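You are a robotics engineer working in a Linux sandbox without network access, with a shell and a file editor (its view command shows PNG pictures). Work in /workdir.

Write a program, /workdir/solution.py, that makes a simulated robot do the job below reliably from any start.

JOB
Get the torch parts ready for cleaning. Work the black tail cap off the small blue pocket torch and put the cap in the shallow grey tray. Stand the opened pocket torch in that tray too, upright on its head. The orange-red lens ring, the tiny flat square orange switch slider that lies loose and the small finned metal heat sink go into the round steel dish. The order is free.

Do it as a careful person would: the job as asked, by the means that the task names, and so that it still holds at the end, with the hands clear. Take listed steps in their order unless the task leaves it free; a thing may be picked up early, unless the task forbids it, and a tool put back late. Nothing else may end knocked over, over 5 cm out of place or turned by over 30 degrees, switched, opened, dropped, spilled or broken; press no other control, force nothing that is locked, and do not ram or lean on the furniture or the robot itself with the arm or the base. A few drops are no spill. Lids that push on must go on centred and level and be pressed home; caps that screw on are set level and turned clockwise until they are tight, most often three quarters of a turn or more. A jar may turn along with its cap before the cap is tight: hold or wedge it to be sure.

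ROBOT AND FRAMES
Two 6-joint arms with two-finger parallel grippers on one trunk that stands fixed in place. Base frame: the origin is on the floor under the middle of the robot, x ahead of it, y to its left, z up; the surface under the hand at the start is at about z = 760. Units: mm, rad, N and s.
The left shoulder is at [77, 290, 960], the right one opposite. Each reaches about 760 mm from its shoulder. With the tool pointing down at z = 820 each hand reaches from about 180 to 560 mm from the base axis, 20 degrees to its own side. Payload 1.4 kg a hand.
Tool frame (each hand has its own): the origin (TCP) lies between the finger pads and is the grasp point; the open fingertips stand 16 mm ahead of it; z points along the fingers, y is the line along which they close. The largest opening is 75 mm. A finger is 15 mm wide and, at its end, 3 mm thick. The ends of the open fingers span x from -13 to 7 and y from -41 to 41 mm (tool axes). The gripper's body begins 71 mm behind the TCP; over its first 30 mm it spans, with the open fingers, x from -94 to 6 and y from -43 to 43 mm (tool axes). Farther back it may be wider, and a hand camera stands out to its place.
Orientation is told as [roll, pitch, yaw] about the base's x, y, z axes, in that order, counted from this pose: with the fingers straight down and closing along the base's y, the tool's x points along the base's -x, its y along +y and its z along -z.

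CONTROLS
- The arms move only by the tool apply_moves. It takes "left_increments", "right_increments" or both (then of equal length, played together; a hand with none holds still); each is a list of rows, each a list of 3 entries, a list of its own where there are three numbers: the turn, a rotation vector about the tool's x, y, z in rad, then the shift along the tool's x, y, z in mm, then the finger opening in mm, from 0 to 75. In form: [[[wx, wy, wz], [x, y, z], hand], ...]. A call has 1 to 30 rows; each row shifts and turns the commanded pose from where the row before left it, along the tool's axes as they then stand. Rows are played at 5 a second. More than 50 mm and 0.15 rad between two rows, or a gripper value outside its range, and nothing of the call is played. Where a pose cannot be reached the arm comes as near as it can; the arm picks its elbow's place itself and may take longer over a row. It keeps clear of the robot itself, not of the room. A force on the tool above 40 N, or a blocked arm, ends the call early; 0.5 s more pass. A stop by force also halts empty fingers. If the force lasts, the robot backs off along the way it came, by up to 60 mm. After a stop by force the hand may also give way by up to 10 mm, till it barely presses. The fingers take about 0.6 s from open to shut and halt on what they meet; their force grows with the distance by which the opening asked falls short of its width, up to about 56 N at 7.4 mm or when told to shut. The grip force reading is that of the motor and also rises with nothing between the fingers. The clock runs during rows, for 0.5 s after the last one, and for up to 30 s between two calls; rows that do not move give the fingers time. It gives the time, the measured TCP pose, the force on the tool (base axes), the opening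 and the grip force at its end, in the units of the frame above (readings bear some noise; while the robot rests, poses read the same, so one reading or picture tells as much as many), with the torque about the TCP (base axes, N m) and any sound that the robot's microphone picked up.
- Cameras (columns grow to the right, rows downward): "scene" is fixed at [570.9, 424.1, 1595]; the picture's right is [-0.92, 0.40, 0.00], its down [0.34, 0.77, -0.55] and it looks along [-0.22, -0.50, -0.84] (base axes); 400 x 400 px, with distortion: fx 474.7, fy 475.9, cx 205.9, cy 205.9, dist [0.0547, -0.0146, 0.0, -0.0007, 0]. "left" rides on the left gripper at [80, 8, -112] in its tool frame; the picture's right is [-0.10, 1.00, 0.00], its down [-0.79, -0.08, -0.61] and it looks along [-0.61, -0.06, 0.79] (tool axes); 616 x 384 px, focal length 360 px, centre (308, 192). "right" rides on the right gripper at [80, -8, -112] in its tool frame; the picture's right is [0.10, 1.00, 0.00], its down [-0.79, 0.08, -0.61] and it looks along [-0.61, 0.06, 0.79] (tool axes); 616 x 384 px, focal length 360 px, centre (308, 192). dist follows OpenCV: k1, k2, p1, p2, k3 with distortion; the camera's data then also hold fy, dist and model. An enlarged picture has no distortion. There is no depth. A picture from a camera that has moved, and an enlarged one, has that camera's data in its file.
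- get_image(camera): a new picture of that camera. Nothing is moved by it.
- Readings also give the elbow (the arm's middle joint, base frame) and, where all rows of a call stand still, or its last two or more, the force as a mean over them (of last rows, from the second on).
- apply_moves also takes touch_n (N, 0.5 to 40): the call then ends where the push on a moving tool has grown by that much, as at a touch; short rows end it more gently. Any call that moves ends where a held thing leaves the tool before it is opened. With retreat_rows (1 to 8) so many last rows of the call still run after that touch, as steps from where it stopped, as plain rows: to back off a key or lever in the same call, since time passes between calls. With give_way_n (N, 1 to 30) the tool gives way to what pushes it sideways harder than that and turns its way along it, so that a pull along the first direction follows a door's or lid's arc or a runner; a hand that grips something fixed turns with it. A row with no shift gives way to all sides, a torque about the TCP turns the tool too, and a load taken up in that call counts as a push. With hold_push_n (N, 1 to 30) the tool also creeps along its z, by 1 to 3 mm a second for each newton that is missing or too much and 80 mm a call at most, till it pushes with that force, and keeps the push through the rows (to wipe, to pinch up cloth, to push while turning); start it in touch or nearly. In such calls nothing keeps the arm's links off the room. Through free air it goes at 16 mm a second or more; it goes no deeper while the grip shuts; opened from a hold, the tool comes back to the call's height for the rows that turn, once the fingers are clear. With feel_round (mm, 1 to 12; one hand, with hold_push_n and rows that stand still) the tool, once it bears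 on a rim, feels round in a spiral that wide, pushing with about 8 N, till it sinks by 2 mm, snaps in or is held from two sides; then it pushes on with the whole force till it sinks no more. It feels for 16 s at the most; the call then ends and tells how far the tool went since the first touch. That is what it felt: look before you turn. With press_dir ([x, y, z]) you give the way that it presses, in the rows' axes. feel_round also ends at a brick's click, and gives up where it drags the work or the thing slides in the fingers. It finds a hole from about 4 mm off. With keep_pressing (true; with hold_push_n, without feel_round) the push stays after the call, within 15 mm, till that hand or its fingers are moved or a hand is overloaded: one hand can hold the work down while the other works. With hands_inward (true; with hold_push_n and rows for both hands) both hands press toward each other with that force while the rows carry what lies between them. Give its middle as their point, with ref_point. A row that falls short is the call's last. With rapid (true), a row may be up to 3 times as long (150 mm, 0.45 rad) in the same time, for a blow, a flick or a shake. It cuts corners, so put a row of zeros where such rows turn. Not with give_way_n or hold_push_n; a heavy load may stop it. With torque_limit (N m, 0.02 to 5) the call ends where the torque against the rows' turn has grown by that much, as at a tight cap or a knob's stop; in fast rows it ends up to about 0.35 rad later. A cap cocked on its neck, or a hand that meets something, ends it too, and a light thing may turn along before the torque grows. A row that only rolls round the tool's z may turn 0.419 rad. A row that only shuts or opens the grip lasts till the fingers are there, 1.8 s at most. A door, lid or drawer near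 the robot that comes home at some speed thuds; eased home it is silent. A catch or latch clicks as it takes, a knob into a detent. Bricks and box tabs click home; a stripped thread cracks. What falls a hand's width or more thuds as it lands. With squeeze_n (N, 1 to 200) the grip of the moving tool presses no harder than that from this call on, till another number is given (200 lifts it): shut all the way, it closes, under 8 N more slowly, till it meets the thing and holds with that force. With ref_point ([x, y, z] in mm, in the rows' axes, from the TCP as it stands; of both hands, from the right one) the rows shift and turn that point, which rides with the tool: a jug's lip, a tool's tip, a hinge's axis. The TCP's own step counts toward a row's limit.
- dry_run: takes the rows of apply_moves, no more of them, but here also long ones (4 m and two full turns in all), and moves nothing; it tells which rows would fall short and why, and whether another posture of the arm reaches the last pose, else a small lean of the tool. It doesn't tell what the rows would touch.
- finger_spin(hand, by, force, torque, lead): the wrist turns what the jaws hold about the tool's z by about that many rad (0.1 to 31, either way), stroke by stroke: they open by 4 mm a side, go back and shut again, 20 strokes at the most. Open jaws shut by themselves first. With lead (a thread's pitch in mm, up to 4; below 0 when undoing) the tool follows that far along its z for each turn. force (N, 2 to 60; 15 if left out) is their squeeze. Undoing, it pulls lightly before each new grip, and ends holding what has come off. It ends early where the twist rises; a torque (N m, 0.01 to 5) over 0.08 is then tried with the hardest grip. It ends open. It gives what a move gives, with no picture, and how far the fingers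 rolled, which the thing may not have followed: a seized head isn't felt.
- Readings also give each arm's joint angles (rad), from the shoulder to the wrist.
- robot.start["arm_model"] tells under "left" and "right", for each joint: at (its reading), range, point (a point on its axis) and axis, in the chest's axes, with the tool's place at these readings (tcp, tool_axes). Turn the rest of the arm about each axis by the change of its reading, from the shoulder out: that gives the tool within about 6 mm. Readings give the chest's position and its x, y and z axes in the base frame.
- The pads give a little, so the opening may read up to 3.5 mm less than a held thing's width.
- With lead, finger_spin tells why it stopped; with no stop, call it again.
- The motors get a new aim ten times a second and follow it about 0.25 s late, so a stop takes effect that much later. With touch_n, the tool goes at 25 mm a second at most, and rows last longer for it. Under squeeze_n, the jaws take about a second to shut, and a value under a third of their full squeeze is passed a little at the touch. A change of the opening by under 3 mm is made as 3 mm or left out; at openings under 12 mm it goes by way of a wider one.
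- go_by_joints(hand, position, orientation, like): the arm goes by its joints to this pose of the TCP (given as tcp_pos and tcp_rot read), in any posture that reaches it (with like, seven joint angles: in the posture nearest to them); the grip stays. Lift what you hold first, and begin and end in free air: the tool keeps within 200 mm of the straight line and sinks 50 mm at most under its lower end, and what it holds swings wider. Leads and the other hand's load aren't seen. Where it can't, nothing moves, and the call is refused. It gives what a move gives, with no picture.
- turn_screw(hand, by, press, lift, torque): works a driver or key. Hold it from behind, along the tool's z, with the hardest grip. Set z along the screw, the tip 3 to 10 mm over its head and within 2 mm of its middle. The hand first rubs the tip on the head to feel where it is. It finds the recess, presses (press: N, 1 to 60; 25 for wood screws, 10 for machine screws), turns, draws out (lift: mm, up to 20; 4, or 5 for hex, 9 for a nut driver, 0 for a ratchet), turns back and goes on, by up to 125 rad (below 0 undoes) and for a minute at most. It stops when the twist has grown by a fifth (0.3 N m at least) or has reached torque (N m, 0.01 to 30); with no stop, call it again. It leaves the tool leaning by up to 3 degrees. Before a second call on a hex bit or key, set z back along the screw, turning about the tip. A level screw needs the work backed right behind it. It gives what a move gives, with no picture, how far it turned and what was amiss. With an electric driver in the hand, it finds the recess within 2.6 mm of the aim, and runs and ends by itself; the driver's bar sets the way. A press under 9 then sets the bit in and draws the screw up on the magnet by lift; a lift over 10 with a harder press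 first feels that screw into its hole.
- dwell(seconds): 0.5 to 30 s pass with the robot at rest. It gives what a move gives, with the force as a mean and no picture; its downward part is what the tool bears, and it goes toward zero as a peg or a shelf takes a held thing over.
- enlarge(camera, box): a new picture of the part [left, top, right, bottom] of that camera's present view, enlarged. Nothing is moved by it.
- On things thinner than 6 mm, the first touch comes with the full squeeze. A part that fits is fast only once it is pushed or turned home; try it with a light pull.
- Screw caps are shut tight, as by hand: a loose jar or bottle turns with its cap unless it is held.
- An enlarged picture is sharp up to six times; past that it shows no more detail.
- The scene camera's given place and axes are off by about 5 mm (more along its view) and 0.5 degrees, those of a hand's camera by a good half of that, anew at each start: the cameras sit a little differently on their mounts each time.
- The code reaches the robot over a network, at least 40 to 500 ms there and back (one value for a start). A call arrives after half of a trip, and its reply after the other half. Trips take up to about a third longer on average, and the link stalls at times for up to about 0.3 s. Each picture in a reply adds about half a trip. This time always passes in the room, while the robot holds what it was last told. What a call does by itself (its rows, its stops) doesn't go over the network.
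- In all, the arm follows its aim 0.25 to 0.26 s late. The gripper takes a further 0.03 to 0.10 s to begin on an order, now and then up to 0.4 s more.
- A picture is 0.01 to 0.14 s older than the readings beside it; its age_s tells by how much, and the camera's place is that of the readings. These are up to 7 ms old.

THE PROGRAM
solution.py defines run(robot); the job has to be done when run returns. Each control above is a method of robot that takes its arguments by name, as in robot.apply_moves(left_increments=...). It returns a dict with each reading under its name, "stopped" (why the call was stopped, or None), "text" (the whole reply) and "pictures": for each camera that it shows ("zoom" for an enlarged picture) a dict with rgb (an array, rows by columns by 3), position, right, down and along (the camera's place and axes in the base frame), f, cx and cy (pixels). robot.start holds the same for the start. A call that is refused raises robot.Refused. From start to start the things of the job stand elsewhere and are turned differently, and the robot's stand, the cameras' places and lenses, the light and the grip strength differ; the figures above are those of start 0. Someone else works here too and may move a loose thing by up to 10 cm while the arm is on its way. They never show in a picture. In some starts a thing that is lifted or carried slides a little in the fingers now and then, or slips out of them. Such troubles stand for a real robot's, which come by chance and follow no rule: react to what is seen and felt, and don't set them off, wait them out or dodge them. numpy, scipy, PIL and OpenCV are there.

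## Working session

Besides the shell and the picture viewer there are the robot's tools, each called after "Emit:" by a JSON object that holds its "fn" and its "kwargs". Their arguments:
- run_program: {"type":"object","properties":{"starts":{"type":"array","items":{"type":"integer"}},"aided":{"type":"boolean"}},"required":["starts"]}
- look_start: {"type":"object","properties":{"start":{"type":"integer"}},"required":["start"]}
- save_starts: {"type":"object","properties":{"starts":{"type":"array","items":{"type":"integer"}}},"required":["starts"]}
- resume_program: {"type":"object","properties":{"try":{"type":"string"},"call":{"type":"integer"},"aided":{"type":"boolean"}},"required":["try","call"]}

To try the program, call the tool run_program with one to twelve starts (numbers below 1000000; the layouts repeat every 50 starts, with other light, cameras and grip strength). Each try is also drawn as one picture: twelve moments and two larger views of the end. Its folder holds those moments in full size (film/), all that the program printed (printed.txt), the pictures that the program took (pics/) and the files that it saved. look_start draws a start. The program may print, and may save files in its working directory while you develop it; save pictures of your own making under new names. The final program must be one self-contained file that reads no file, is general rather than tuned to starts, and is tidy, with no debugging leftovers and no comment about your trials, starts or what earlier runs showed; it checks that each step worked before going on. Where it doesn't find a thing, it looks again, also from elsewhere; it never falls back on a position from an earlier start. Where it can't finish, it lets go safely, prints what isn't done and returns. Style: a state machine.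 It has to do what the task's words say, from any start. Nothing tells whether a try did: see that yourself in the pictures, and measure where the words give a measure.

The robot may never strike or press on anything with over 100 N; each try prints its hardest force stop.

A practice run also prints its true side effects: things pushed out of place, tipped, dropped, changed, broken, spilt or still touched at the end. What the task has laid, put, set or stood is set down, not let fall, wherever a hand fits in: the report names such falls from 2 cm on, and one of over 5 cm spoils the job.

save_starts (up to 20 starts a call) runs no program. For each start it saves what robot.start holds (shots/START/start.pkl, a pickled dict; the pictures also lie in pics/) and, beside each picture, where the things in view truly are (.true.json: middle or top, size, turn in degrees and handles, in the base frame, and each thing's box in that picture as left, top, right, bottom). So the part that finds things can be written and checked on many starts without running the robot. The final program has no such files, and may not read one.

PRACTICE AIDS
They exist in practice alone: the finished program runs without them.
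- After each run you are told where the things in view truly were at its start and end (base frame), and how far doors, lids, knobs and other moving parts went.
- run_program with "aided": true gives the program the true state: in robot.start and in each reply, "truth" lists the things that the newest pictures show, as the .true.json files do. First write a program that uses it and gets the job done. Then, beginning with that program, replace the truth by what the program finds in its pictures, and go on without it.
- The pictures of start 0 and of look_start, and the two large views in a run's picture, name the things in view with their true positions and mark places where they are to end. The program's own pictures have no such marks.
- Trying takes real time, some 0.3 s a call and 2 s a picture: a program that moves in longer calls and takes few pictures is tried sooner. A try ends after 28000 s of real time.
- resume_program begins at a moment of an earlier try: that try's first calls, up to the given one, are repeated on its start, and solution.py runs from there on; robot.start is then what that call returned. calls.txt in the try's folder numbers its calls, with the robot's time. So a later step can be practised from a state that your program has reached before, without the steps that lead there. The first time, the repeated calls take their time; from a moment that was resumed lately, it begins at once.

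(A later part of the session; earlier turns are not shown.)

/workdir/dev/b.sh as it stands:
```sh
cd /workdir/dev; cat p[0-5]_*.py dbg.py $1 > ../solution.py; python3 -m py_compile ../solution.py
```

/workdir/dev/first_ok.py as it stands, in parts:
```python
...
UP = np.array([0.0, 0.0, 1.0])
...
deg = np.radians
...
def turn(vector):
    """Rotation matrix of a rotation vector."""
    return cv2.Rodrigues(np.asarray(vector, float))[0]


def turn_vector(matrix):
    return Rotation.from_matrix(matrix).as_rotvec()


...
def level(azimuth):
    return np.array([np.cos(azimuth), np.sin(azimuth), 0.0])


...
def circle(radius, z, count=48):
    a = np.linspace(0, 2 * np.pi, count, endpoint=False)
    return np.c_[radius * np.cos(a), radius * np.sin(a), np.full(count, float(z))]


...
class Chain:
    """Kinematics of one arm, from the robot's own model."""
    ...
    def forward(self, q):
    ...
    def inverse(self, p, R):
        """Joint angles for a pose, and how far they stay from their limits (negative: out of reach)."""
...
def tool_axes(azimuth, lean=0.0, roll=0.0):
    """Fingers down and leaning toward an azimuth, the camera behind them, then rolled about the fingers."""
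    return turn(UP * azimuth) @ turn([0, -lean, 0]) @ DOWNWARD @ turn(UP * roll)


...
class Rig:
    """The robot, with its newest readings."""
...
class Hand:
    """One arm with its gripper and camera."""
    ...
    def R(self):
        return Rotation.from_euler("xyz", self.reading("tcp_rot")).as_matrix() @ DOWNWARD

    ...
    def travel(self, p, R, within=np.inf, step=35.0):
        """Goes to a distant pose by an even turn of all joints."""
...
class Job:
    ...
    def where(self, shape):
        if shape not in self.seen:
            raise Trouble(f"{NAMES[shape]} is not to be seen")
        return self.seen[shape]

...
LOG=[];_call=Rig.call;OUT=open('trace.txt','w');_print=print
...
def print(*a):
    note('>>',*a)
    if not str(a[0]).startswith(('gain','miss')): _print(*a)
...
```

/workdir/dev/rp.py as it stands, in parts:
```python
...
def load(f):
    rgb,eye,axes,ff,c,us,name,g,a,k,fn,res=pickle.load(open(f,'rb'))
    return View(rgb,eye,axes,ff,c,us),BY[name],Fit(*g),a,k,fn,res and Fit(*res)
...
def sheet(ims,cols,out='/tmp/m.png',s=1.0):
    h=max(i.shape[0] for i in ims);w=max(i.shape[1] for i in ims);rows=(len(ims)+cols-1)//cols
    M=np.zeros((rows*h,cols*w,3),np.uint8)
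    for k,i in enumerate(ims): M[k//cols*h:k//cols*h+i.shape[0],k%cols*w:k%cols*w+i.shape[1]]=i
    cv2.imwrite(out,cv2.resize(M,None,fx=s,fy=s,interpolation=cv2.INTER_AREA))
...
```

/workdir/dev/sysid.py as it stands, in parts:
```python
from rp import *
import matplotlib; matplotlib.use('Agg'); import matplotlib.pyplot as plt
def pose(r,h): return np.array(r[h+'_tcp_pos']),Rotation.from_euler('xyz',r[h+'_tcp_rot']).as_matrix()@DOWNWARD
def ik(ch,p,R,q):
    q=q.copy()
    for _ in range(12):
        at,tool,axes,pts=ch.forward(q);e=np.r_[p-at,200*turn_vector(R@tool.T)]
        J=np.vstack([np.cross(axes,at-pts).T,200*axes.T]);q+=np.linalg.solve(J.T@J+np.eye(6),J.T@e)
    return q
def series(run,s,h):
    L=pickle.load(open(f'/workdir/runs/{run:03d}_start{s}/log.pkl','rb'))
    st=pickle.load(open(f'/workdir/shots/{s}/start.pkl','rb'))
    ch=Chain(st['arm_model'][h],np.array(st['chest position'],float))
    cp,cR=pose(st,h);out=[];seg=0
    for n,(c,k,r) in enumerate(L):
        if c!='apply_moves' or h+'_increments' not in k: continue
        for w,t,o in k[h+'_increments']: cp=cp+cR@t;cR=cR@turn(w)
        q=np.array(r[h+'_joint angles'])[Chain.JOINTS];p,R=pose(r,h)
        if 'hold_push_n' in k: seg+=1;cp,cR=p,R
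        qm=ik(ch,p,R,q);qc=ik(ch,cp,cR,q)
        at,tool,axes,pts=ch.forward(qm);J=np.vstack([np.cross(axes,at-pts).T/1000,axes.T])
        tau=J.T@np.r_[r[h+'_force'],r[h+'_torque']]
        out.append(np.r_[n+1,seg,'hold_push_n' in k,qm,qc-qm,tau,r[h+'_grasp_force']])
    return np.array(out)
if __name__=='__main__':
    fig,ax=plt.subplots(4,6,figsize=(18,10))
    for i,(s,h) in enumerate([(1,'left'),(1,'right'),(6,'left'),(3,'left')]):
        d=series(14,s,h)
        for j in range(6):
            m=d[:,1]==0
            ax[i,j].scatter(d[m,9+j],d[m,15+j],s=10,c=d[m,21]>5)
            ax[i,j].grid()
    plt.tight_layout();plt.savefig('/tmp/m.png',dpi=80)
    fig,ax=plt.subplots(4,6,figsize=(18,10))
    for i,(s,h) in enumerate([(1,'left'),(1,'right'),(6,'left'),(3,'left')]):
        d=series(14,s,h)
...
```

```bash
cd /workdir/dev; cat >> rp.py <<'E'
def scatter(x,y,c=None,t='',w=290,h=220,xl=None,yl=None):
    im=np.full((h,w,3),255,np.uint8);xl=xl or max(np.abs(x).max(),1e-6)*1.05;yl=yl or max(np.abs(y).max(),1e-6)*1.05
    cv2.line(im,(w//2,0),(w//2,h),(200,200,200));cv2.line(im,(0,h//2),(w,h//2),(200,200,200));cv2.rectangle(im,(0,0),(w-1,h-1),(0,0,0))
    for i,(a,b) in enumerate(zip(x,y)): cv2.circle(im,(int(w/2+a/xl*w/2),int(h/2-b/yl*h/2)),2,(0,0,255) if c is not None and c[i] else (200,0,0),-1)
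    cv2.putText(im,f'{t} x{xl:.3g} y{yl:.3g}',(3,12),0,.42,(0,0,0),1);return im
E
python3 - <<'E'
s=open('/workdir/dev/sysid.py').read()
s=s.replace("import matplotlib; matplotlib.use('Agg'); import matplotlib.pyplot as plt\n","")
s=s[:s.index("if __name__")]+'''if __name__=='__main__':
    A=[];B=[]
    for i,(s,h) in enumerate([(1,'left'),(1,'right'),(6,'left'),(3,'left')]):
        d=series(14,s,h)
        for j in range(6):
            m=d[:,1]==0
            if i<2: A.append(scatter(d[m,9+j],d[m,15+j],d[m,21]>5,f'{s}{h[0]} j{j} lag',xl=.06))
            dq=np.r_[0,np.diff(d[:,3+j])];m=d[:,2]==0
            B.append(scatter(np.clip(dq[m],-.05,.05),d[m,15+j],d[m,21]>5,f'{s}{h[0]} j{j} dq',yl=3 if j<3 else .6))
    sheet(A+B,6,s=.85)
'''
open('/workdir/dev/sysid.py','w').write(s)
E
python3 sysid.py
```

```text
(no output)
```

View /tmp/m.png

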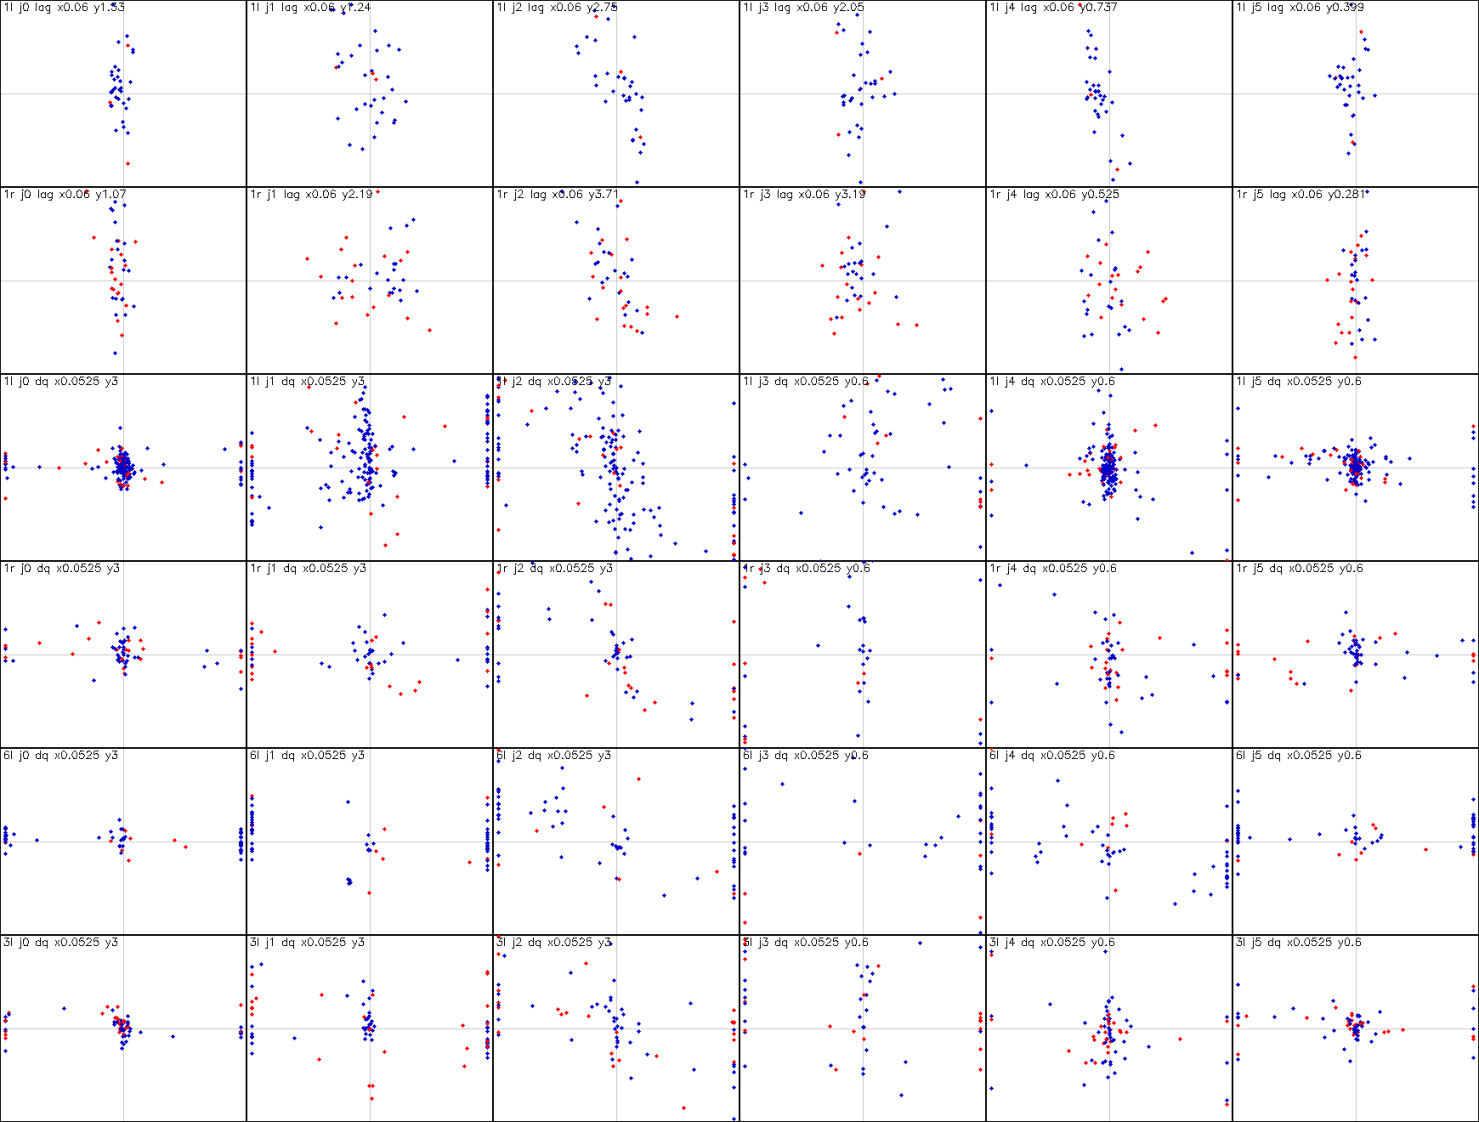

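```bash
cd /workdir/dev; python3 - <<'E'
s=open('/workdir/dev/sysid.py').read()
s=s.replace("tau=J.T@np.r_[r[h+'_force'],r[h+'_torque']]","tau=J.T@np.r_[r[h+'_force'],0,0,0];tau2=J.T@np.r_[0,0,0,r[h+'_torque']]").replace("r[h+'_grasp_force']])","r[h+'_grasp_force'],tau2,r[h+'_force'],r[h+'_torque'],cp-p,turn_vector(cR@R.T)])")
s=s[:s.index("if __name__")]+'''if __name__=='__main__':
    A=[];B=[]
    for i,(s,h) in enumerate([(1,'left'),(1,'right'),(6,'left')]):
        d=series(14,s,h)
        for j in range(6):
            m=d[:,1]==0
            A.append(scatter(d[m,9+j],d[m,15+j],d[m,21]>5,f'{s}{h[0]} j{j} lag/F',xl=.04))
            dq=np.r_[0,np.diff(d[:,3+j])]
            B.append(scatter(np.clip(dq[m],-.05,.05),d[m,9+j],d[m,21]>5,f'{s}{h[0]} j{j} dq/lag',yl=.04))
        if i==0:
            for r in d[m]: print(int(r[0]),'lag',np.round(r[9:15]*1000),'F',r[28:31],'T',r[31:34])
    sheet(A+B,6,s=.85)
'''
open('/workdir/dev/sysid.py','w').write(s)
E
python3 sysid.py | head -40
```

```text
3 lag [ -4. -15.   8.  -1.  -7.  -9.] F [3.4 1.6 2.3] T [0.06 0.06 0.08]
25 lag [  2.   3.  -1. -12.  -7.  -2.] F [-7.   2.5 -0.7] T [0.09 0.02 0.11]
27 lag [ -2.  18. -19.   2.   1.   4.] F [-5.1  2.5  1.4] T [ 0.    0.08 -0.07]
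28 lag [ -5.  14. -11.   4.   2.   5.] F [-7.5  3.2  0. ] T [-0.09 -0.1  -0.11]
30 lag [  5.  12. -14.  -0.  10.   6.] F [-6.3  4.3  2.5] T [ 0.05  0.01 -0.11]
31 lag [  5.   9. -10.  -1.   6.  -1.] F [-4.   2.1 -0.3] T [-0.01  0.   -0.06]
33 lag [ 2.  4.  6. -9. -4.  1.] F [-0.1  0.3  0.9] T [0.04 0.02 0.  ]
34 lag [  2.  -2.   8.  -6. -10.  -1.] F [ 5.3 -3.3 -1.8] T [0.07 0.   0.  ]
35 lag [ 0. -9. 10. -5. -9. -1.] F [ 1.6 -0.2 -1.4] T [ 0.01 -0.05 -0.01]
36 lag [ -0. -14.  10.  -3.  -9.  -2.] F [ 4.5 -3.1 -2. ] T [ 0.07 -0.02  0.04]
37 lag [  0. -18.  13.  -9.  -7.  -1.] F [ 2.7 -2.2 -3.1] T [-0.01 -0.05  0.05]
39 lag [ -1. -15.   1.   4.  -7.  -3.] F [-0.5  0.2 -1. ] T [-0.02 -0.02  0.02]
40 lag [ -2. -13. -10.  15.  -7.  -4.] F [ 1.6 -1.3 -2.6] T [ 0.04 -0.03  0.03]
41 lag [ -2.  -9. -18.  13.  -5.  -6.] F [-1.6  0.5 -2.3] T [-0.05 -0.13  0.03]
42 lag [ -2.  -5. -10.   6.  -5.  -7.] F [-0.5 -0.2 -1.2] T [ 0.03 -0.02  0.08]
43 lag [-1. -2. -1. -2. -3. -1.] F [-0.5  0.3  0.5] T [0.02 0.05 0.03]
45 lag [ -2.   2.   6. -10.  -2.   4.] F [ 0.1 -0.2  0.1] T [-0.01 -0.01 -0.01]
46 lag [-3.  7.  7. -1. -4.  1.] F [-1.2  0.3  0.2] T [-0.04 -0.07  0.07]
47 lag [-4. 12.  5.  5. -6. -3.] F [-0.6 -0.4  0.8] T [-0.01 -0.02 -0.01]
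48 lag [-4.  6.  4.  6. -5. -7.] F [-2.1  1.3  1. ] T [-0.02 -0.03  0.02]
49 lag [-6.  1.  4.  2. -7. -8.] F [-1.1  0.2 -0.4] T [-0.05  0.02  0.  ]
50 lag [ -6.   1.   2.   9.  -9. -10.] F [-1.3  1.4 -0.2] T [-0.04 -0.02  0.03]
87 lag [  2. -17.  12. -12. -14.  -1.] F [ 5.7 -1.2 -2.3] T [ 0.07 -0.05  0.09]
99 lag [  2.   3. -10. -13.   4.   3.] F [-7.2  4.5  1.4] T [-0.03  0.   -0.07]
111 lag [ 1.  1. -4. -4.  2.  2.] F [-1.9  2.1  1. ] T [0.04 0.03 0.01]
112 lag [ -4. -19.   8.  11. -11.  -5.] F [ 1.6 -1.2 -2.9] T [ 0.04 -0.08  0.09]
113 lag [ 3. -7. 12. -7. -1.  9.] F [4.9 3.  1.6] T [ 0.   -0.06 -0.03]
137 lag [-4.  3. -4. -2.  0. -4.] F [-4.5  5.5 -0.2] T [-0.03  0.07 -0.11]
139 lag [ -6.  11.  -5.  -9.  -6. -13.] F [ 0.8 -0.8 -0.4] T [0.06 0.03 0.07]
141 lag [ -6.   9.   9.  -9.  -8. -10.] F [-4.6  3.4  1.9] T [0.03 0.03 0.12]
142 lag [-6.  2. 12. -6. -9. -9.] F [ 0.5 -0.5  1.2] T [0.06 0.01 0.03]
143 lag [ -6.  -4.  14.  -2. -11.  -8.] F [ 3.4 -2.   0.1] T [ 0.02 -0.02  0.03]
144 lag [ -6. -10.  10.  -1. -11.  -6.] F [ 6.5 -5.4 -1.8] T [0.09 0.02 0.04]
145 lag [ -5. -15.   3.  -1. -10.  -4.] F [ 0.6 -0.7 -1.3] T [-0.02 -0.02  0.05]
```

View /tmp/m.png

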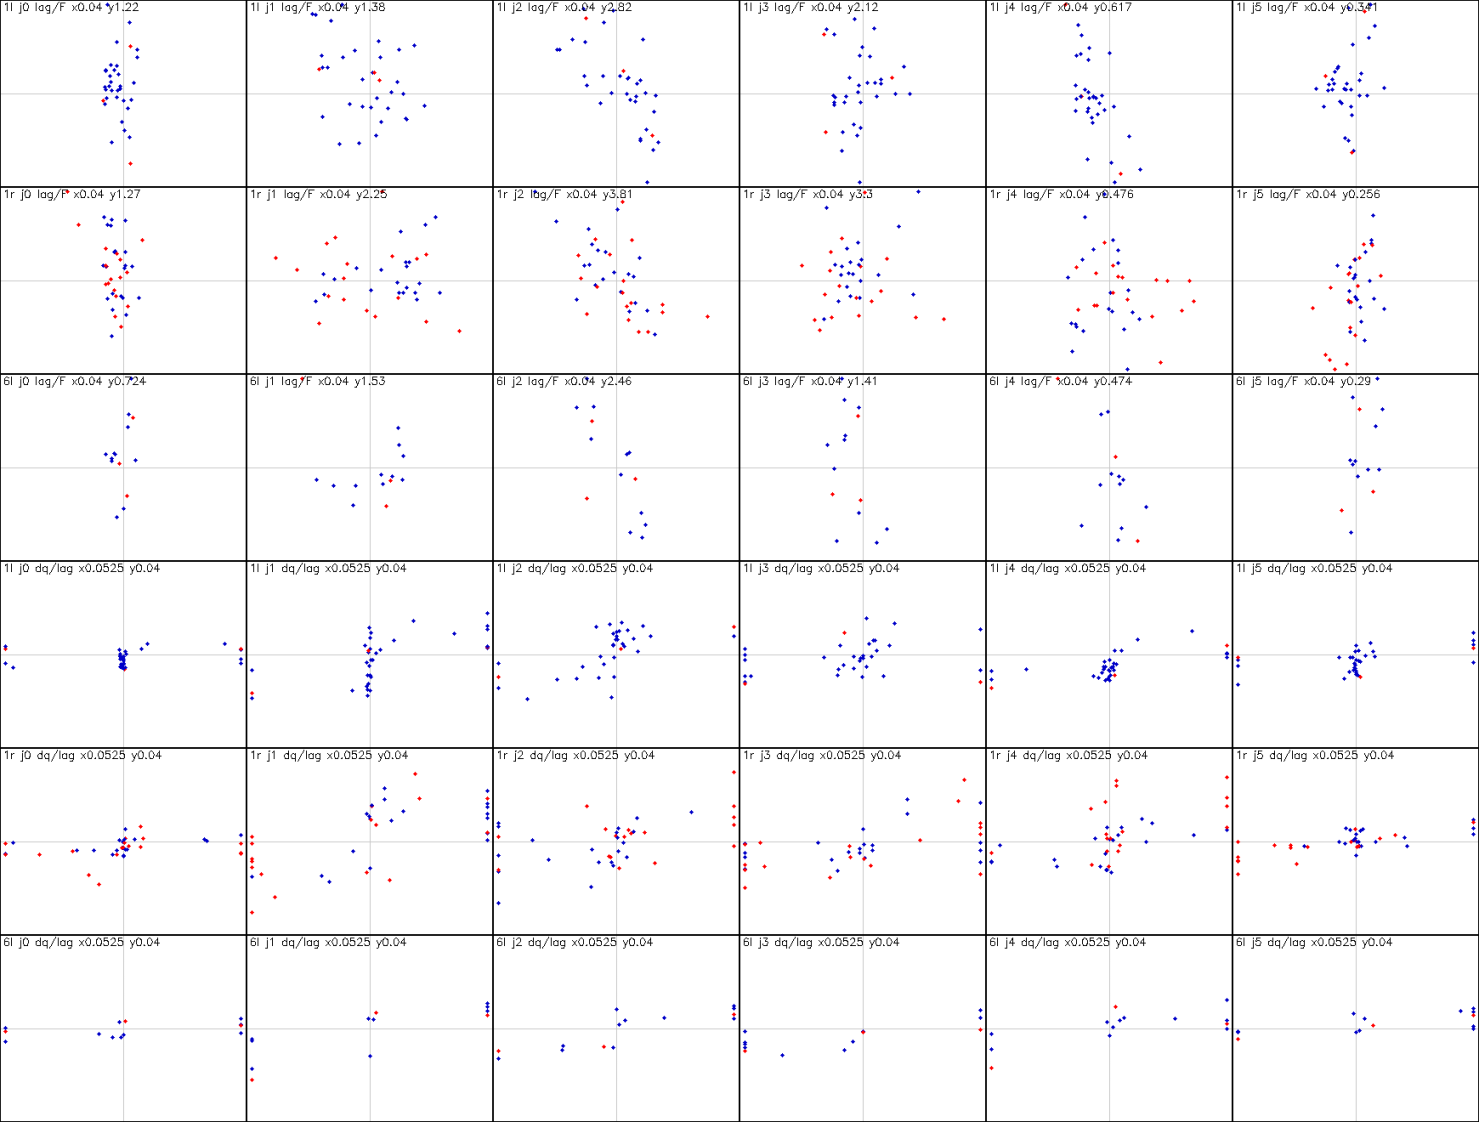

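```bash
cd /workdir/dev; cat > sysid2.py <<'E'
from sysid import *
def steps(run,s,h):
    L=pickle.load(open(f'/workdir/runs/{run:03d}_start{s}/log.pkl','rb'))
    st=pickle.load(open(f'/workdir/shots/{s}/start.pkl','rb'))
    ch=Chain(st['arm_model'][h],np.array(st['chest position'],float))
    last=st;out=[]
    for n,(c,k,r) in enumerate(L):
        if c=='apply_moves' and h+'_increments' in k:
            p0,R0=pose(last,h);q0=ik(ch,p0,R0,np.array(last[h+'_joint angles'])[Chain.JOINTS])
            cp,cR=p0,R0;path=[];qc=q0
            for w,t,o in k[h+'_increments']:
                cp=cp+cR@t;cR=cR@turn(w);qc=ik(ch,cp,cR,qc);path.append(qc)
            p,R=pose(r,h);q=ik(ch,p,R,np.array(r[h+'_joint angles'])[Chain.JOINTS])
            at,tool,axes,pts=ch.forward(q)
            out.append(dict(n=n+1,q0=q0,path=np.array(path),q=q,push='hold_push_n' in k,grip=r[h+'_grasp_force']>5 or last[h+'_grasp_force']>5,J=np.cross(axes,at-pts).T))
        if h+'_tcp_pos' in r: last=r
    return out
def sim(S,b,snap=1.0):
    lag=np.zeros(6);E=[]
    for s in S:
        dq=s['q']-s['q0']
        if s['push']: lag=np.where(np.abs(dq)>.002,b*np.sign(dq),lag);E.append(np.full(6,np.nan));continue
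        q=s['q0'].copy();l0=lag
        for c in s['path']: q=np.clip(q,c+l0-b,c+l0+b)
        E.append(s['q']-q)
        lag=np.clip(s['path'][-1]+l0-s['q'],-b*snap,b*snap)
    return np.array(E)
if __name__=='__main__':
  for s,h in [(1,'left'),(1,'right'),(2,'left'),(2,'right'),(3,'left'),(3,'right'),(6,'left'),(6,'right')]:
    S=steps(14,s,h);m=np.array([not x['push'] and not x['grip'] for x in S])
    bs=np.arange(0,.025,.001);err=np.array([np.mean(np.abs(sim(S,np.full(6,b))[m]),axis=0) for b in bs])
    b=bs[err.argmin(0)]
    def cart(b): 
        E=sim(S,b);return np.percentile([np.linalg.norm(x['J']@e) for x,e,k in zip(S,E,m) if k],[50,90]).round(1)
    print(s,h,m.sum(),'b',b*1000,'err',(err.min(0)*1000).round(1),'err0',(err[0]*1000).round(1),'mm',cart(b*0),cart(b),cart(np.array([3,13,9,6,5,3])/1000))
E
python3 sysid2.py
```

```text
1 left 147 b [2. 9. 6. 9. 4. 5.] err [ 2.2  7.6 10.2  8.5  2.1  2.7] err0 [ 2.3  9.4 10.9 10.6  2.4  3.4] mm [ 4.  14.2] [3.6 9.1] [3.9 8.4]
1 right 35 b [ 2. 11. 11. 15.  3.  4.] err [2.  4.4 7.2 6.1 2.6 2.3] err0 [ 2.5  7.6 10.2  8.4  3.   3. ] mm [2.2 7.3] [2.5 7.6] [1.8 5.2]
2 left 48 b [ 1. 13.  8. 11.  5.  5.] err [1.9 6.8 8.7 6.9 2.6 3.1] err0 [ 2.   7.8 12.4 10.4  3.9  3.8] mm [3.4 9.9] [2.8 6.8] [3.2 7.5]
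2 right 33 b [ 4. 14. 11.  8.  8.  6.] err [2.5 6.5 7.5 9.3 3.7 2.5] err0 [ 3.4  9.7 10.5 10.9  3.9  3.9] mm [3.7 7.8] [2.8 7.7] [2.6 6.9]
3 left 40 b [ 3.  9. 13.  7. 11.  5.] err [2.4 4.6 5.7 7.4 3.  2.9] err0 [2.7 7.6 8.9 9.2 4.5 4.7] mm [3.2 7.7] [2.6 5.6] [3.  5.6]
3 right 39 b [ 2. 13.  7.  9.  8.  7.] err [1.6 3.4 5.4 6.7 3.  2.6] err0 [2.1 7.2 8.6 9.3 4.4 4.1] mm [3.4 6.6] [2.4 5.5] [1.9 4.7]
6 left 51 b [2. 6. 7. 8. 9. 7.] err [ 4.   5.4  8.1 13.7  7.1  6.1] err0 [ 4.6  7.5 11.6 16.8 12.3  7.2] mm [ 4.5 13. ] [3.  8.2] [3.6 8.1]
6 right 35 b [ 3. 10.  8. 12.  5.  4.] err [1.6 3.6 3.9 4.3 3.  2.5] err0 [2.4 5.9 6.  8.2 4.4 3.4] mm [2.  7.2] [2.3 4.3] [1.8 3.7]
```

```bash
cd /workdir/dev; cat > t2.py <<'E'
from sysid2 import *
S=steps(14,1,'left')
for s in S:
    if 196<s['n']<222 or 331<s['n']<345:
        print(s['n'],len(s['path']),'P' if s['push'] else ' ','cmd',np.round((s['path'][-1]-s['q0'])*1000)[1:4],'got',np.round((s['q']-s['q0'])*1000)[1:4],'q',s['q'][1:4],'dxyz',(s['J']@(s['q']-s['q0'])).round(1))
print(S[-1]['J'].round(0)); print([x for x in S if x['n']==208][0]['J'].round(0))
E
python3 t2.py
```

```text
197 21   cmd [ 830. -730. -522.] got [ 813. -717. -517.] q [0.71 1.2  0.81] dxyz [  68.2 -564.1 -138.3]
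199 4   cmd [ 361. -306.  -60.] got [ 361. -312.  -63.] q [1.07 0.89 0.75] dxyz [ 50.7   3.2 -95.1]
201 1   cmd [ 95. -79.  -6.] got [ 106. -100.    7.] q [1.18 0.79 0.75] dxyz [  8.1   1.2 -28.2]
202 7 P cmd [ 0. -0.  0.] got [ 12.  -4. -16.] q [1.19 0.78 0.74] dxyz [ 2.7 -0.7 -4.2]
204 1   cmd [-16. -32.  48.] got [ -2. -11.  24.] q [1.19 0.77 0.76] dxyz [-1.8  1.2  3.2]
205 1   cmd [-95. 161. -71.] got [-84. 175. -98.] q [1.1  0.95 0.66] dxyz [-13.2   3.5  -1.8]
206 1   cmd [-11. -14.  27.] got [ -6. -17.  45.] q [1.1  0.93 0.71] dxyz [-5.2 -0.7  6.1]
207 1   cmd [ -5.   4. -19.] got [ -2.  -0. -14.] q [1.09 0.93 0.69] dxyz [ 3.5 -1.3  2.1]
208 7 P cmd [-0.  0. -0.] got [  4.  20. -56.] q [1.1  0.95 0.64] dxyz [ 6.  -2.6 -4.7]
210 1   cmd [-20. -26.  46.] got [ -3. -15.  44.] q [1.1  0.93 0.68] dxyz [-5.3  1.9  3.5]
211 1   cmd [-58.  86. -25.] got [-47.  74. -20.] q [1.05 1.01 0.66] dxyz [-9.8  0.9  3.7]
212 1   cmd [-11.  12.  -5.] got [-9.  7. -1.] q [1.04 1.01 0.66] dxyz [-1.1 -1.5  2.4]
213 7 P cmd [-0.  0. -0.] got [  4.  24. -54.] q [1.04 1.04 0.61] dxyz [ 4.4 -2.1 -6. ]
215 1   cmd [-21. -25.  46.] got [-3. -5. 37.] q [1.04 1.03 0.64] dxyz [-5.9  3.   1.2]
216 1   cmd [-36.  34.  -2.] got [-43.  38. -14.] q [1.   1.07 0.63] dxyz [-1.6 -0.3 11.8]
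217 1   cmd [ 7. -4. 12.] got [-0.  4.  6.] q [1.   1.08 0.64] dxyz [-2.4  1.2 -1.6]
218 7 P cmd [-0.  0. -0.] got [  6.  22. -51.] q [1.   1.1  0.59] dxyz [ 3.8 -1.9 -6.5]
220 1   cmd [-21. -25.  46.] got [-2. -2. 35.] q [1.   1.1  0.62] dxyz [-6.5  3.2 -0.3]
221 2   cmd [-0.  0. -0.] got [  2. -16.   7.] q [1.   1.08 0.63] dxyz [ 2.7 -0.6  3.1]
332 4   cmd [ 297. -210.  -87.] got [ 315. -253.  -68.] q [1.   0.98 0.72] dxyz [ 31.  -30.8 -85. ]
334 1   cmd [ 74. -32. -36.] got [ 74. -32. -36.] q [1.07 0.95 0.68] dxyz [  4.7  -3.3 -28. ]
335 7 P cmd [-0.  0. -0.] got [ 17.  14. -43.] q [1.09 0.96 0.64] dxyz [  2.   -2.6 -10.4]
336 3 P cmd [-0.  0. -0.] got [ 1. -0. -0.] q [1.09 0.96 0.64] dxyz [ 0.1  0.  -0.2]
338 1   cmd [-20. -25.  46.] got [-2. -3. 16.] q [1.09 0.96 0.65] dxyz [-1.5  2.1  0.9]
339 1   cmd [-28.  19.  10.] got [ -9.  15. -10.] q [1.08 0.98 0.64] dxyz [-1.6 -0.8  1. ]
340 1   cmd [-18.   4.  20.] got [-11.   6.  28.] q [1.07 0.98 0.67] dxyz [-5.3  4.   2.4]
341 1   cmd [-7. -2. -8.] got [-8. -1.  4.] q [1.06 0.98 0.67] dxyz [ 0.6 -0.3  4.4]
342 1   cmd [  1.  -1. -12.] got [ 0. -3. -4.] q [1.06 0.98 0.67] dxyz [ 1.2 -1.4  1. ]
343 7 P cmd [ 0. -0.  0.] got [  3.  11. -50.] q [1.07 0.99 0.62] dxyz [ 5.4 -5.7 -1.9]
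[[ 125.   13. -193. -188. -104.   26.]
 [-161.   10. -154. -150.  130.  -35.]
 [   0. -184. -211.   41.   -3.    1.]]
[[-181. -164. -277. -222.   52.   -6.]
 [-538.   57.   96.   77.  158.  -44.]
 [  -0. -548. -313.  -67.    5.    0.]]
```

```bash
cd /workdir/dev; cat > e20.py <<'E'

def run(robot):
    rig=Rig(robot);rng=np.random.default_rng(1)
    try:
        for side,sg in (('left',1),('right',-1)):
            h=Hand(rig,side)
            for r,lean in ((380,15),(540,25),(620,40)):
                az=sg*0.1;p0=h.chain.base+level(az)*r+UP*905;R=tool_axes(az,deg(lean))
                h.travel(p0,R)
                for i in range(14):
                    t=p0+rng.uniform(-1,1,3)*[10,10,14]
                    dq=np.abs(h.chain.inverse(t,R)[0]-h.chain.inverse(*h.pose)[0]).max()
                    n=int(dq/(0.03 if side=='left' else 0.06))+(3 if side=='left' else 2)
                    (a,A)=h.pose;w=turn_vector(A.T@R)
                    h.run([(a+(t-a)*s,A@turn(w*s)) for s in 1-(1-np.arange(1,n+1)/n)**2])
    finally: pickle.dump(LOG,open('log.pkl','wb'))
E
sh b.sh e20.py
```

```text
(no output)
```

Emit:
{"fn": "run_program", "kwargs": {"starts": [1,6,8], "aided": true}}

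```text
start 1: the program ran to its end; ended at 169 s after 90 calls; force stops 0; side effects: none; picture: runs/015_start1/film.png
truly, at the start (base frame, mm): pocket torch middle [635.0, -140.0, 798.0], turned -91.0 degrees; parts tray top [590.0, -349.0, 764.0], turned -101.0 degrees; lens ring middle [478.0, -7.0, 765.0], turned 43.0 degrees; steel dish middle [610.0, -4.0, 781.0], turned 125.0 degrees; switch cap middle [417.0, 55.0, 761.0], turned -24.0 degrees; used heat sink middle [600.0, 125.0, 766.0], turned 173.0 degrees; torch tail cap middle [635.0, -140.0, 844.0], turned -91.0 degrees; pocket torch switch middle [620.0, -140.0, 802.0], slid to -0.0 (shut 0.0, open 6.0); parts tray middle [590.0, -349.0, 772.0], turned -101.0 degrees
truly, at the end (base frame, mm): pocket torch middle [635.0, -140.0, 798.0], turned -91.0 degrees; parts tray top [590.0, -349.0, 764.0], turned -101.0 degrees; lens ring middle [478.0, -7.0, 765.0], turned 43.0 degrees; steel dish middle [610.0, -4.0, 781.0], turned 125.0 degrees; switch cap middle [417.0, 55.0, 761.0], turned -24.0 degrees; used heat sink middle [600.0, 125.0, 766.0], turned 173.0 degrees; stylus middle [720.0, -401.0, 764.0], turned 75.0 degrees; parts tray middle [590.0, -349.0, 772.0], turned -101.0 degrees; cell tester middle [810.0, 355.0, 776.0], turned -90.0 degrees; rechargeable cell middle [755.0, 492.0, 771.0], turned -91.0 degrees; torch reflector middle [811.0, -257.0, 777.0], turned -58.0 degrees; circuit board middle [805.0, -495.0, 767.0], turned -84.0 degrees; rechargeable cell middle [811.0, 492.0, 771.0], turned -83.0 degrees; yellow lamp wire middle [845.0, -247.0, 779.0]; black lamp wire middle [839.0, -237.0, 782.0]; torch tail cap middle [635.0, -140.0, 844.0], turned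 -91.0 degrees
truly, parts that move: pocket torch switch slides from 0 (shut) to 6 (open) mm: -0 at the start, -0 to -0 on the way, -0 at the end; treble knob turns from -135 (shut) to 135 (open) degrees: 50 at the start, 50 to 50 on the way, 50 at the end; bass knob turns from -135 (shut) to 135 (open) degrees: -0 at the start, -0 to -0 on the way, -0 at the end

start 6: the program ran to its end; ended at 139 s after 90 calls; force stops 0; side effects: none; picture: runs/015_start6/film.png
truly, at the start (base frame, mm): pocket torch middle [471.0, -23.0, 798.0], turned -81.0 degrees; parts tray top [469.0, -278.0, 764.0], turned -20.0 degrees; lens ring middle [412.0, 86.0, 765.0], turned 87.0 degrees; steel dish middle [540.0, 228.0, 781.0], turned -78.0 degrees; switch cap middle [321.0, 304.0, 761.0], turned -72.0 degrees; used heat sink middle [502.0, 360.0, 766.0], turned 138.0 degrees; torch tail cap middle [471.0, -23.0, 844.0], turned -81.0 degrees; pocket torch switch middle [456.0, -26.0, 802.0], slid to -0.0 (shut 0.0, open 6.0); parts tray middle [469.0, -278.0, 772.0], turned -20.0 degrees; block battery middle [605.0, -479.0, 768.0], turned 82.0 degrees; glass fuse middle [606.0, -560.0, 763.0], turned -75.0 degrees; treble knob middle [649.0, 152.0, 771.0], turned to 50.0 degrees (shut -135.0, open 135.0); bass knob middle [654.0, 133.0, 771.0], turned to -0.0 degrees (shut -135.0, open 135.0); volume knob middle [658.0, 114.0, 771.0], turned to 70.0 degrees (shut 0.0, open 270.0); stylus middle [620.0, -301.0, 764.0], turned 75.0 degrees
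truly, at the end (base frame, mm): pocket torch middle [471.0, -23.0, 798.0], turned -81.0 degrees; parts tray top [469.0, -278.0, 764.0], turned -20.0 degrees; lens ring middle [412.0, 86.0, 765.0], turned 87.0 degrees; steel dish middle [540.0, 228.0, 781.0], turned -78.0 degrees; switch cap middle [321.0, 304.0, 761.0], turned -72.0 degrees; used heat sink middle [502.0, 360.0, 766.0], turned 138.0 degrees; circuit board middle [705.0, -395.0, 767.0], turned -84.0 degrees; stylus middle [620.0, -301.0, 764.0], turned 75.0 degrees; block battery middle [605.0, -479.0, 768.0], turned 82.0 degrees; case screw middle [775.0, -263.0, 762.0], turned 10.0 degrees; case screw middle [798.0, -272.0, 762.0], turned -120.0 degrees; case screw middle [774.0, -214.0, 762.0], turned -62.0 degrees; amplifier power plug middle [763.0, 181.0, 770.0], turned 102.0 degrees; cross screwdriver middle [874.0, -243.0, 771.0], turned -153.0 degrees; treble knob middle [649.0, 152.0, 771.0], turned to 50.0 degrees (shut -135.0, open 135.0); torch reflector middle [711.0, -157.0, 777.0], turned -58.0 degrees
truly, parts that move: pocket torch switch slides from 0 (shut) to 6 (open) mm: -0 at the start, -0 to -0 on the way, -0 at the end; treble knob turns from -135 (shut) to 135 (open) degrees: 50 at the start, 50 to 50 on the way, 50 at the end; bass knob turns from -135 (shut) to 135 (open) degrees: -0 at the start, -0 to -0 on the way, -0 at the end; volume knob turns from 0 (shut) to 270 (open) degrees: 70 at the start, 70 to 70 on the way, 70 at the end

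start 8: the program ran to its end; ended at 167 s after 90 calls; force stops 0; side effects: none; picture: runs/015_start8/film.png
truly, at the start (base frame, mm): pocket torch middle [587.0, -97.0, 798.0], turned 45.0 degrees; parts tray top [459.0, -190.0, 764.0], turned 83.0 degrees; lens ring middle [473.0, 76.0, 765.0], turned 103.0 degrees; steel dish middle [607.0, 206.0, 781.0], turned 180.0 degrees; switch cap middle [411.0, 119.0, 761.0], turned 68.0 degrees; used heat sink middle [420.0, 266.0, 766.0], turned -170.0 degrees; parts tray middle [459.0, -190.0, 772.0], turned 83.0 degrees; torch tail cap middle [587.0, -97.0, 844.0], turned 45.0 degrees; pocket torch switch middle [598.0, -108.0, 802.0], slid to -0.0 (shut 0.0, open 6.0)
truly, at the end (base frame, mm): pocket torch middle [587.0, -97.0, 798.0], turned 45.0 degrees; parts tray top [459.0, -190.0, 764.0], turned 83.0 degrees; lens ring middle [473.0, 76.0, 765.0], turned 103.0 degrees; steel dish middle [607.0, 206.0, 781.0], turned 180.0 degrees; switch cap middle [411.0, 119.0, 761.0], turned 68.0 degrees; used heat sink middle [420.0, 266.0, 766.0], turned -170.0 degrees; stylus middle [670.0, -351.0, 764.0], turned 75.0 degrees; cell tester middle [760.0, 405.0, 776.0], turned -90.0 degrees; circuit board middle [755.0, -445.0, 767.0], turned -84.0 degrees; rechargeable cell middle [705.0, 542.0, 771.0], turned -91.0 degrees; torch reflector middle [761.0, -207.0, 777.0], turned -58.0 degrees; rechargeable cell middle [761.0, 542.0, 771.0], turned -83.0 degrees; red lamp wire middle [798.0, -200.0, 781.0]; yellow lamp wire middle [795.0, -197.0, 779.0]; black lamp wire middle [789.0, -187.0, 782.0]; cell tray middle [735.0, 575.0, 767.0], turned -90.0 degrees
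truly, parts that move: pocket torch switch slides from 0 (shut) to 6 (open) mm: -0 at the start, -0 to -0 on the way, -0 at the end; treble knob turns from -135 (shut) to 135 (open) degrees: 50 at the start, 50 to 50 on the way, 50 at the end; bass knob turns from -135 (shut) to 135 (open) degrees: -0 at the start, -0 to -0 on the way, -0 at the end; volume knob turns from 0 (shut) to 270 (open) degrees: 70 at the start, 70 to 70 on the way, 70 at the end
```

```bash
cd /workdir/dev; cat > t3.py <<'E'
from sysid2 import *
B=[]
for s in (1,6,8):
  for h in ('left','right'):
    S=steps(15,s,h);m=np.array([len(x['path'])<14 and np.abs(x['q']-x['q0']).max()<.4 and i%15>0 for i,x in enumerate(S)])
    bs=np.arange(0,.025,.001);err=np.array([np.mean(np.abs(sim(S,np.full(6,b))[m]),axis=0) for b in bs])
    b=bs[err.argmin(0)]
    def cart(b): 
        E=sim(S,b);return np.percentile([np.linalg.norm(x['J']@e) for x,e,k in zip(S,E,m) if k],[50,90]).round(1)
    print(s,h,m.sum(),'b',b*1000,'err',(err.min(0)*1000).round(1),'err0',(err[0]*1000).round(1),'mm',cart(b*0),cart(b),cart(np.array([3,13,10,9,6,5])/1000))
    if h=='left':
      d=series(15,s,h);dq=np.r_[np.zeros((1,6)),np.diff(d[:,3:9],axis=0)]
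      B+=[scatter(np.clip(dq[:,j],-.05,.05),d[:,9+j],np.arange(len(d))>=30,f'{s}{h[0]} j{j} dq/lag',yl=.04) for j in range(6)]
sheet(B,6,s=.8)
E
python3 t3.py
```

```text
1 left 41 b [ 4. 13.  8.  8.  5.  6.] err [ 1.3  7.7 15.6  9.2  1.9  2.8] err0 [ 3.7 18.2 18.2 12.5  3.7  6. ] mm [ 7.4 14.5] [3. 7.] [3.1 7. ]
1 right 42 b [ 4. 14. 11.  7.  7.  6.] err [ 1.6  6.2 11.5  7.2  1.6  2.2] err0 [ 3.9 16.2 14.6  9.9  3.5  4.9] mm [ 5.5 14.4] [2.7 7.1] [2.6 7.1]
6 left 41 b [ 4. 14.  8.  6.  6.  5.] err [ 1.   4.9 10.8  8.   1.7  2.4] err0 [ 3.4 17.4 14.3 10.4  4.1  4.9] mm [ 8.4 14.8] [2.2 5.2] [2.6 5.6]
6 right 42 b [ 4. 15. 10.  7.  5.  5.] err [1.3 3.4 7.5 5.3 2.1 2.3] err0 [ 3.8 15.  10.9  8.3  3.5  4.9] mm [ 5.7 13.7] [1.7 3.1] [2.2 3.9]
8 left 41 b [ 4. 15.  9.  7.  5.  4.] err [1.3 6.6 9.7 7.2 1.4 2. ] err0 [ 3.8 18.7 13.6 10.1  3.6  4.3] mm [ 7.3 14.4] [2.7 5.2] [3.2 6.7]
8 right 42 b [ 4. 16. 10.  6.  5.  6.] err [ 1.6  5.5 11.7  7.7  1.7  2.3] err0 [ 4.1 12.9 13.5  9.2  3.7  5.4] mm [ 5.4 15.6] [2.7 4.8] [3.3 6.8]
```

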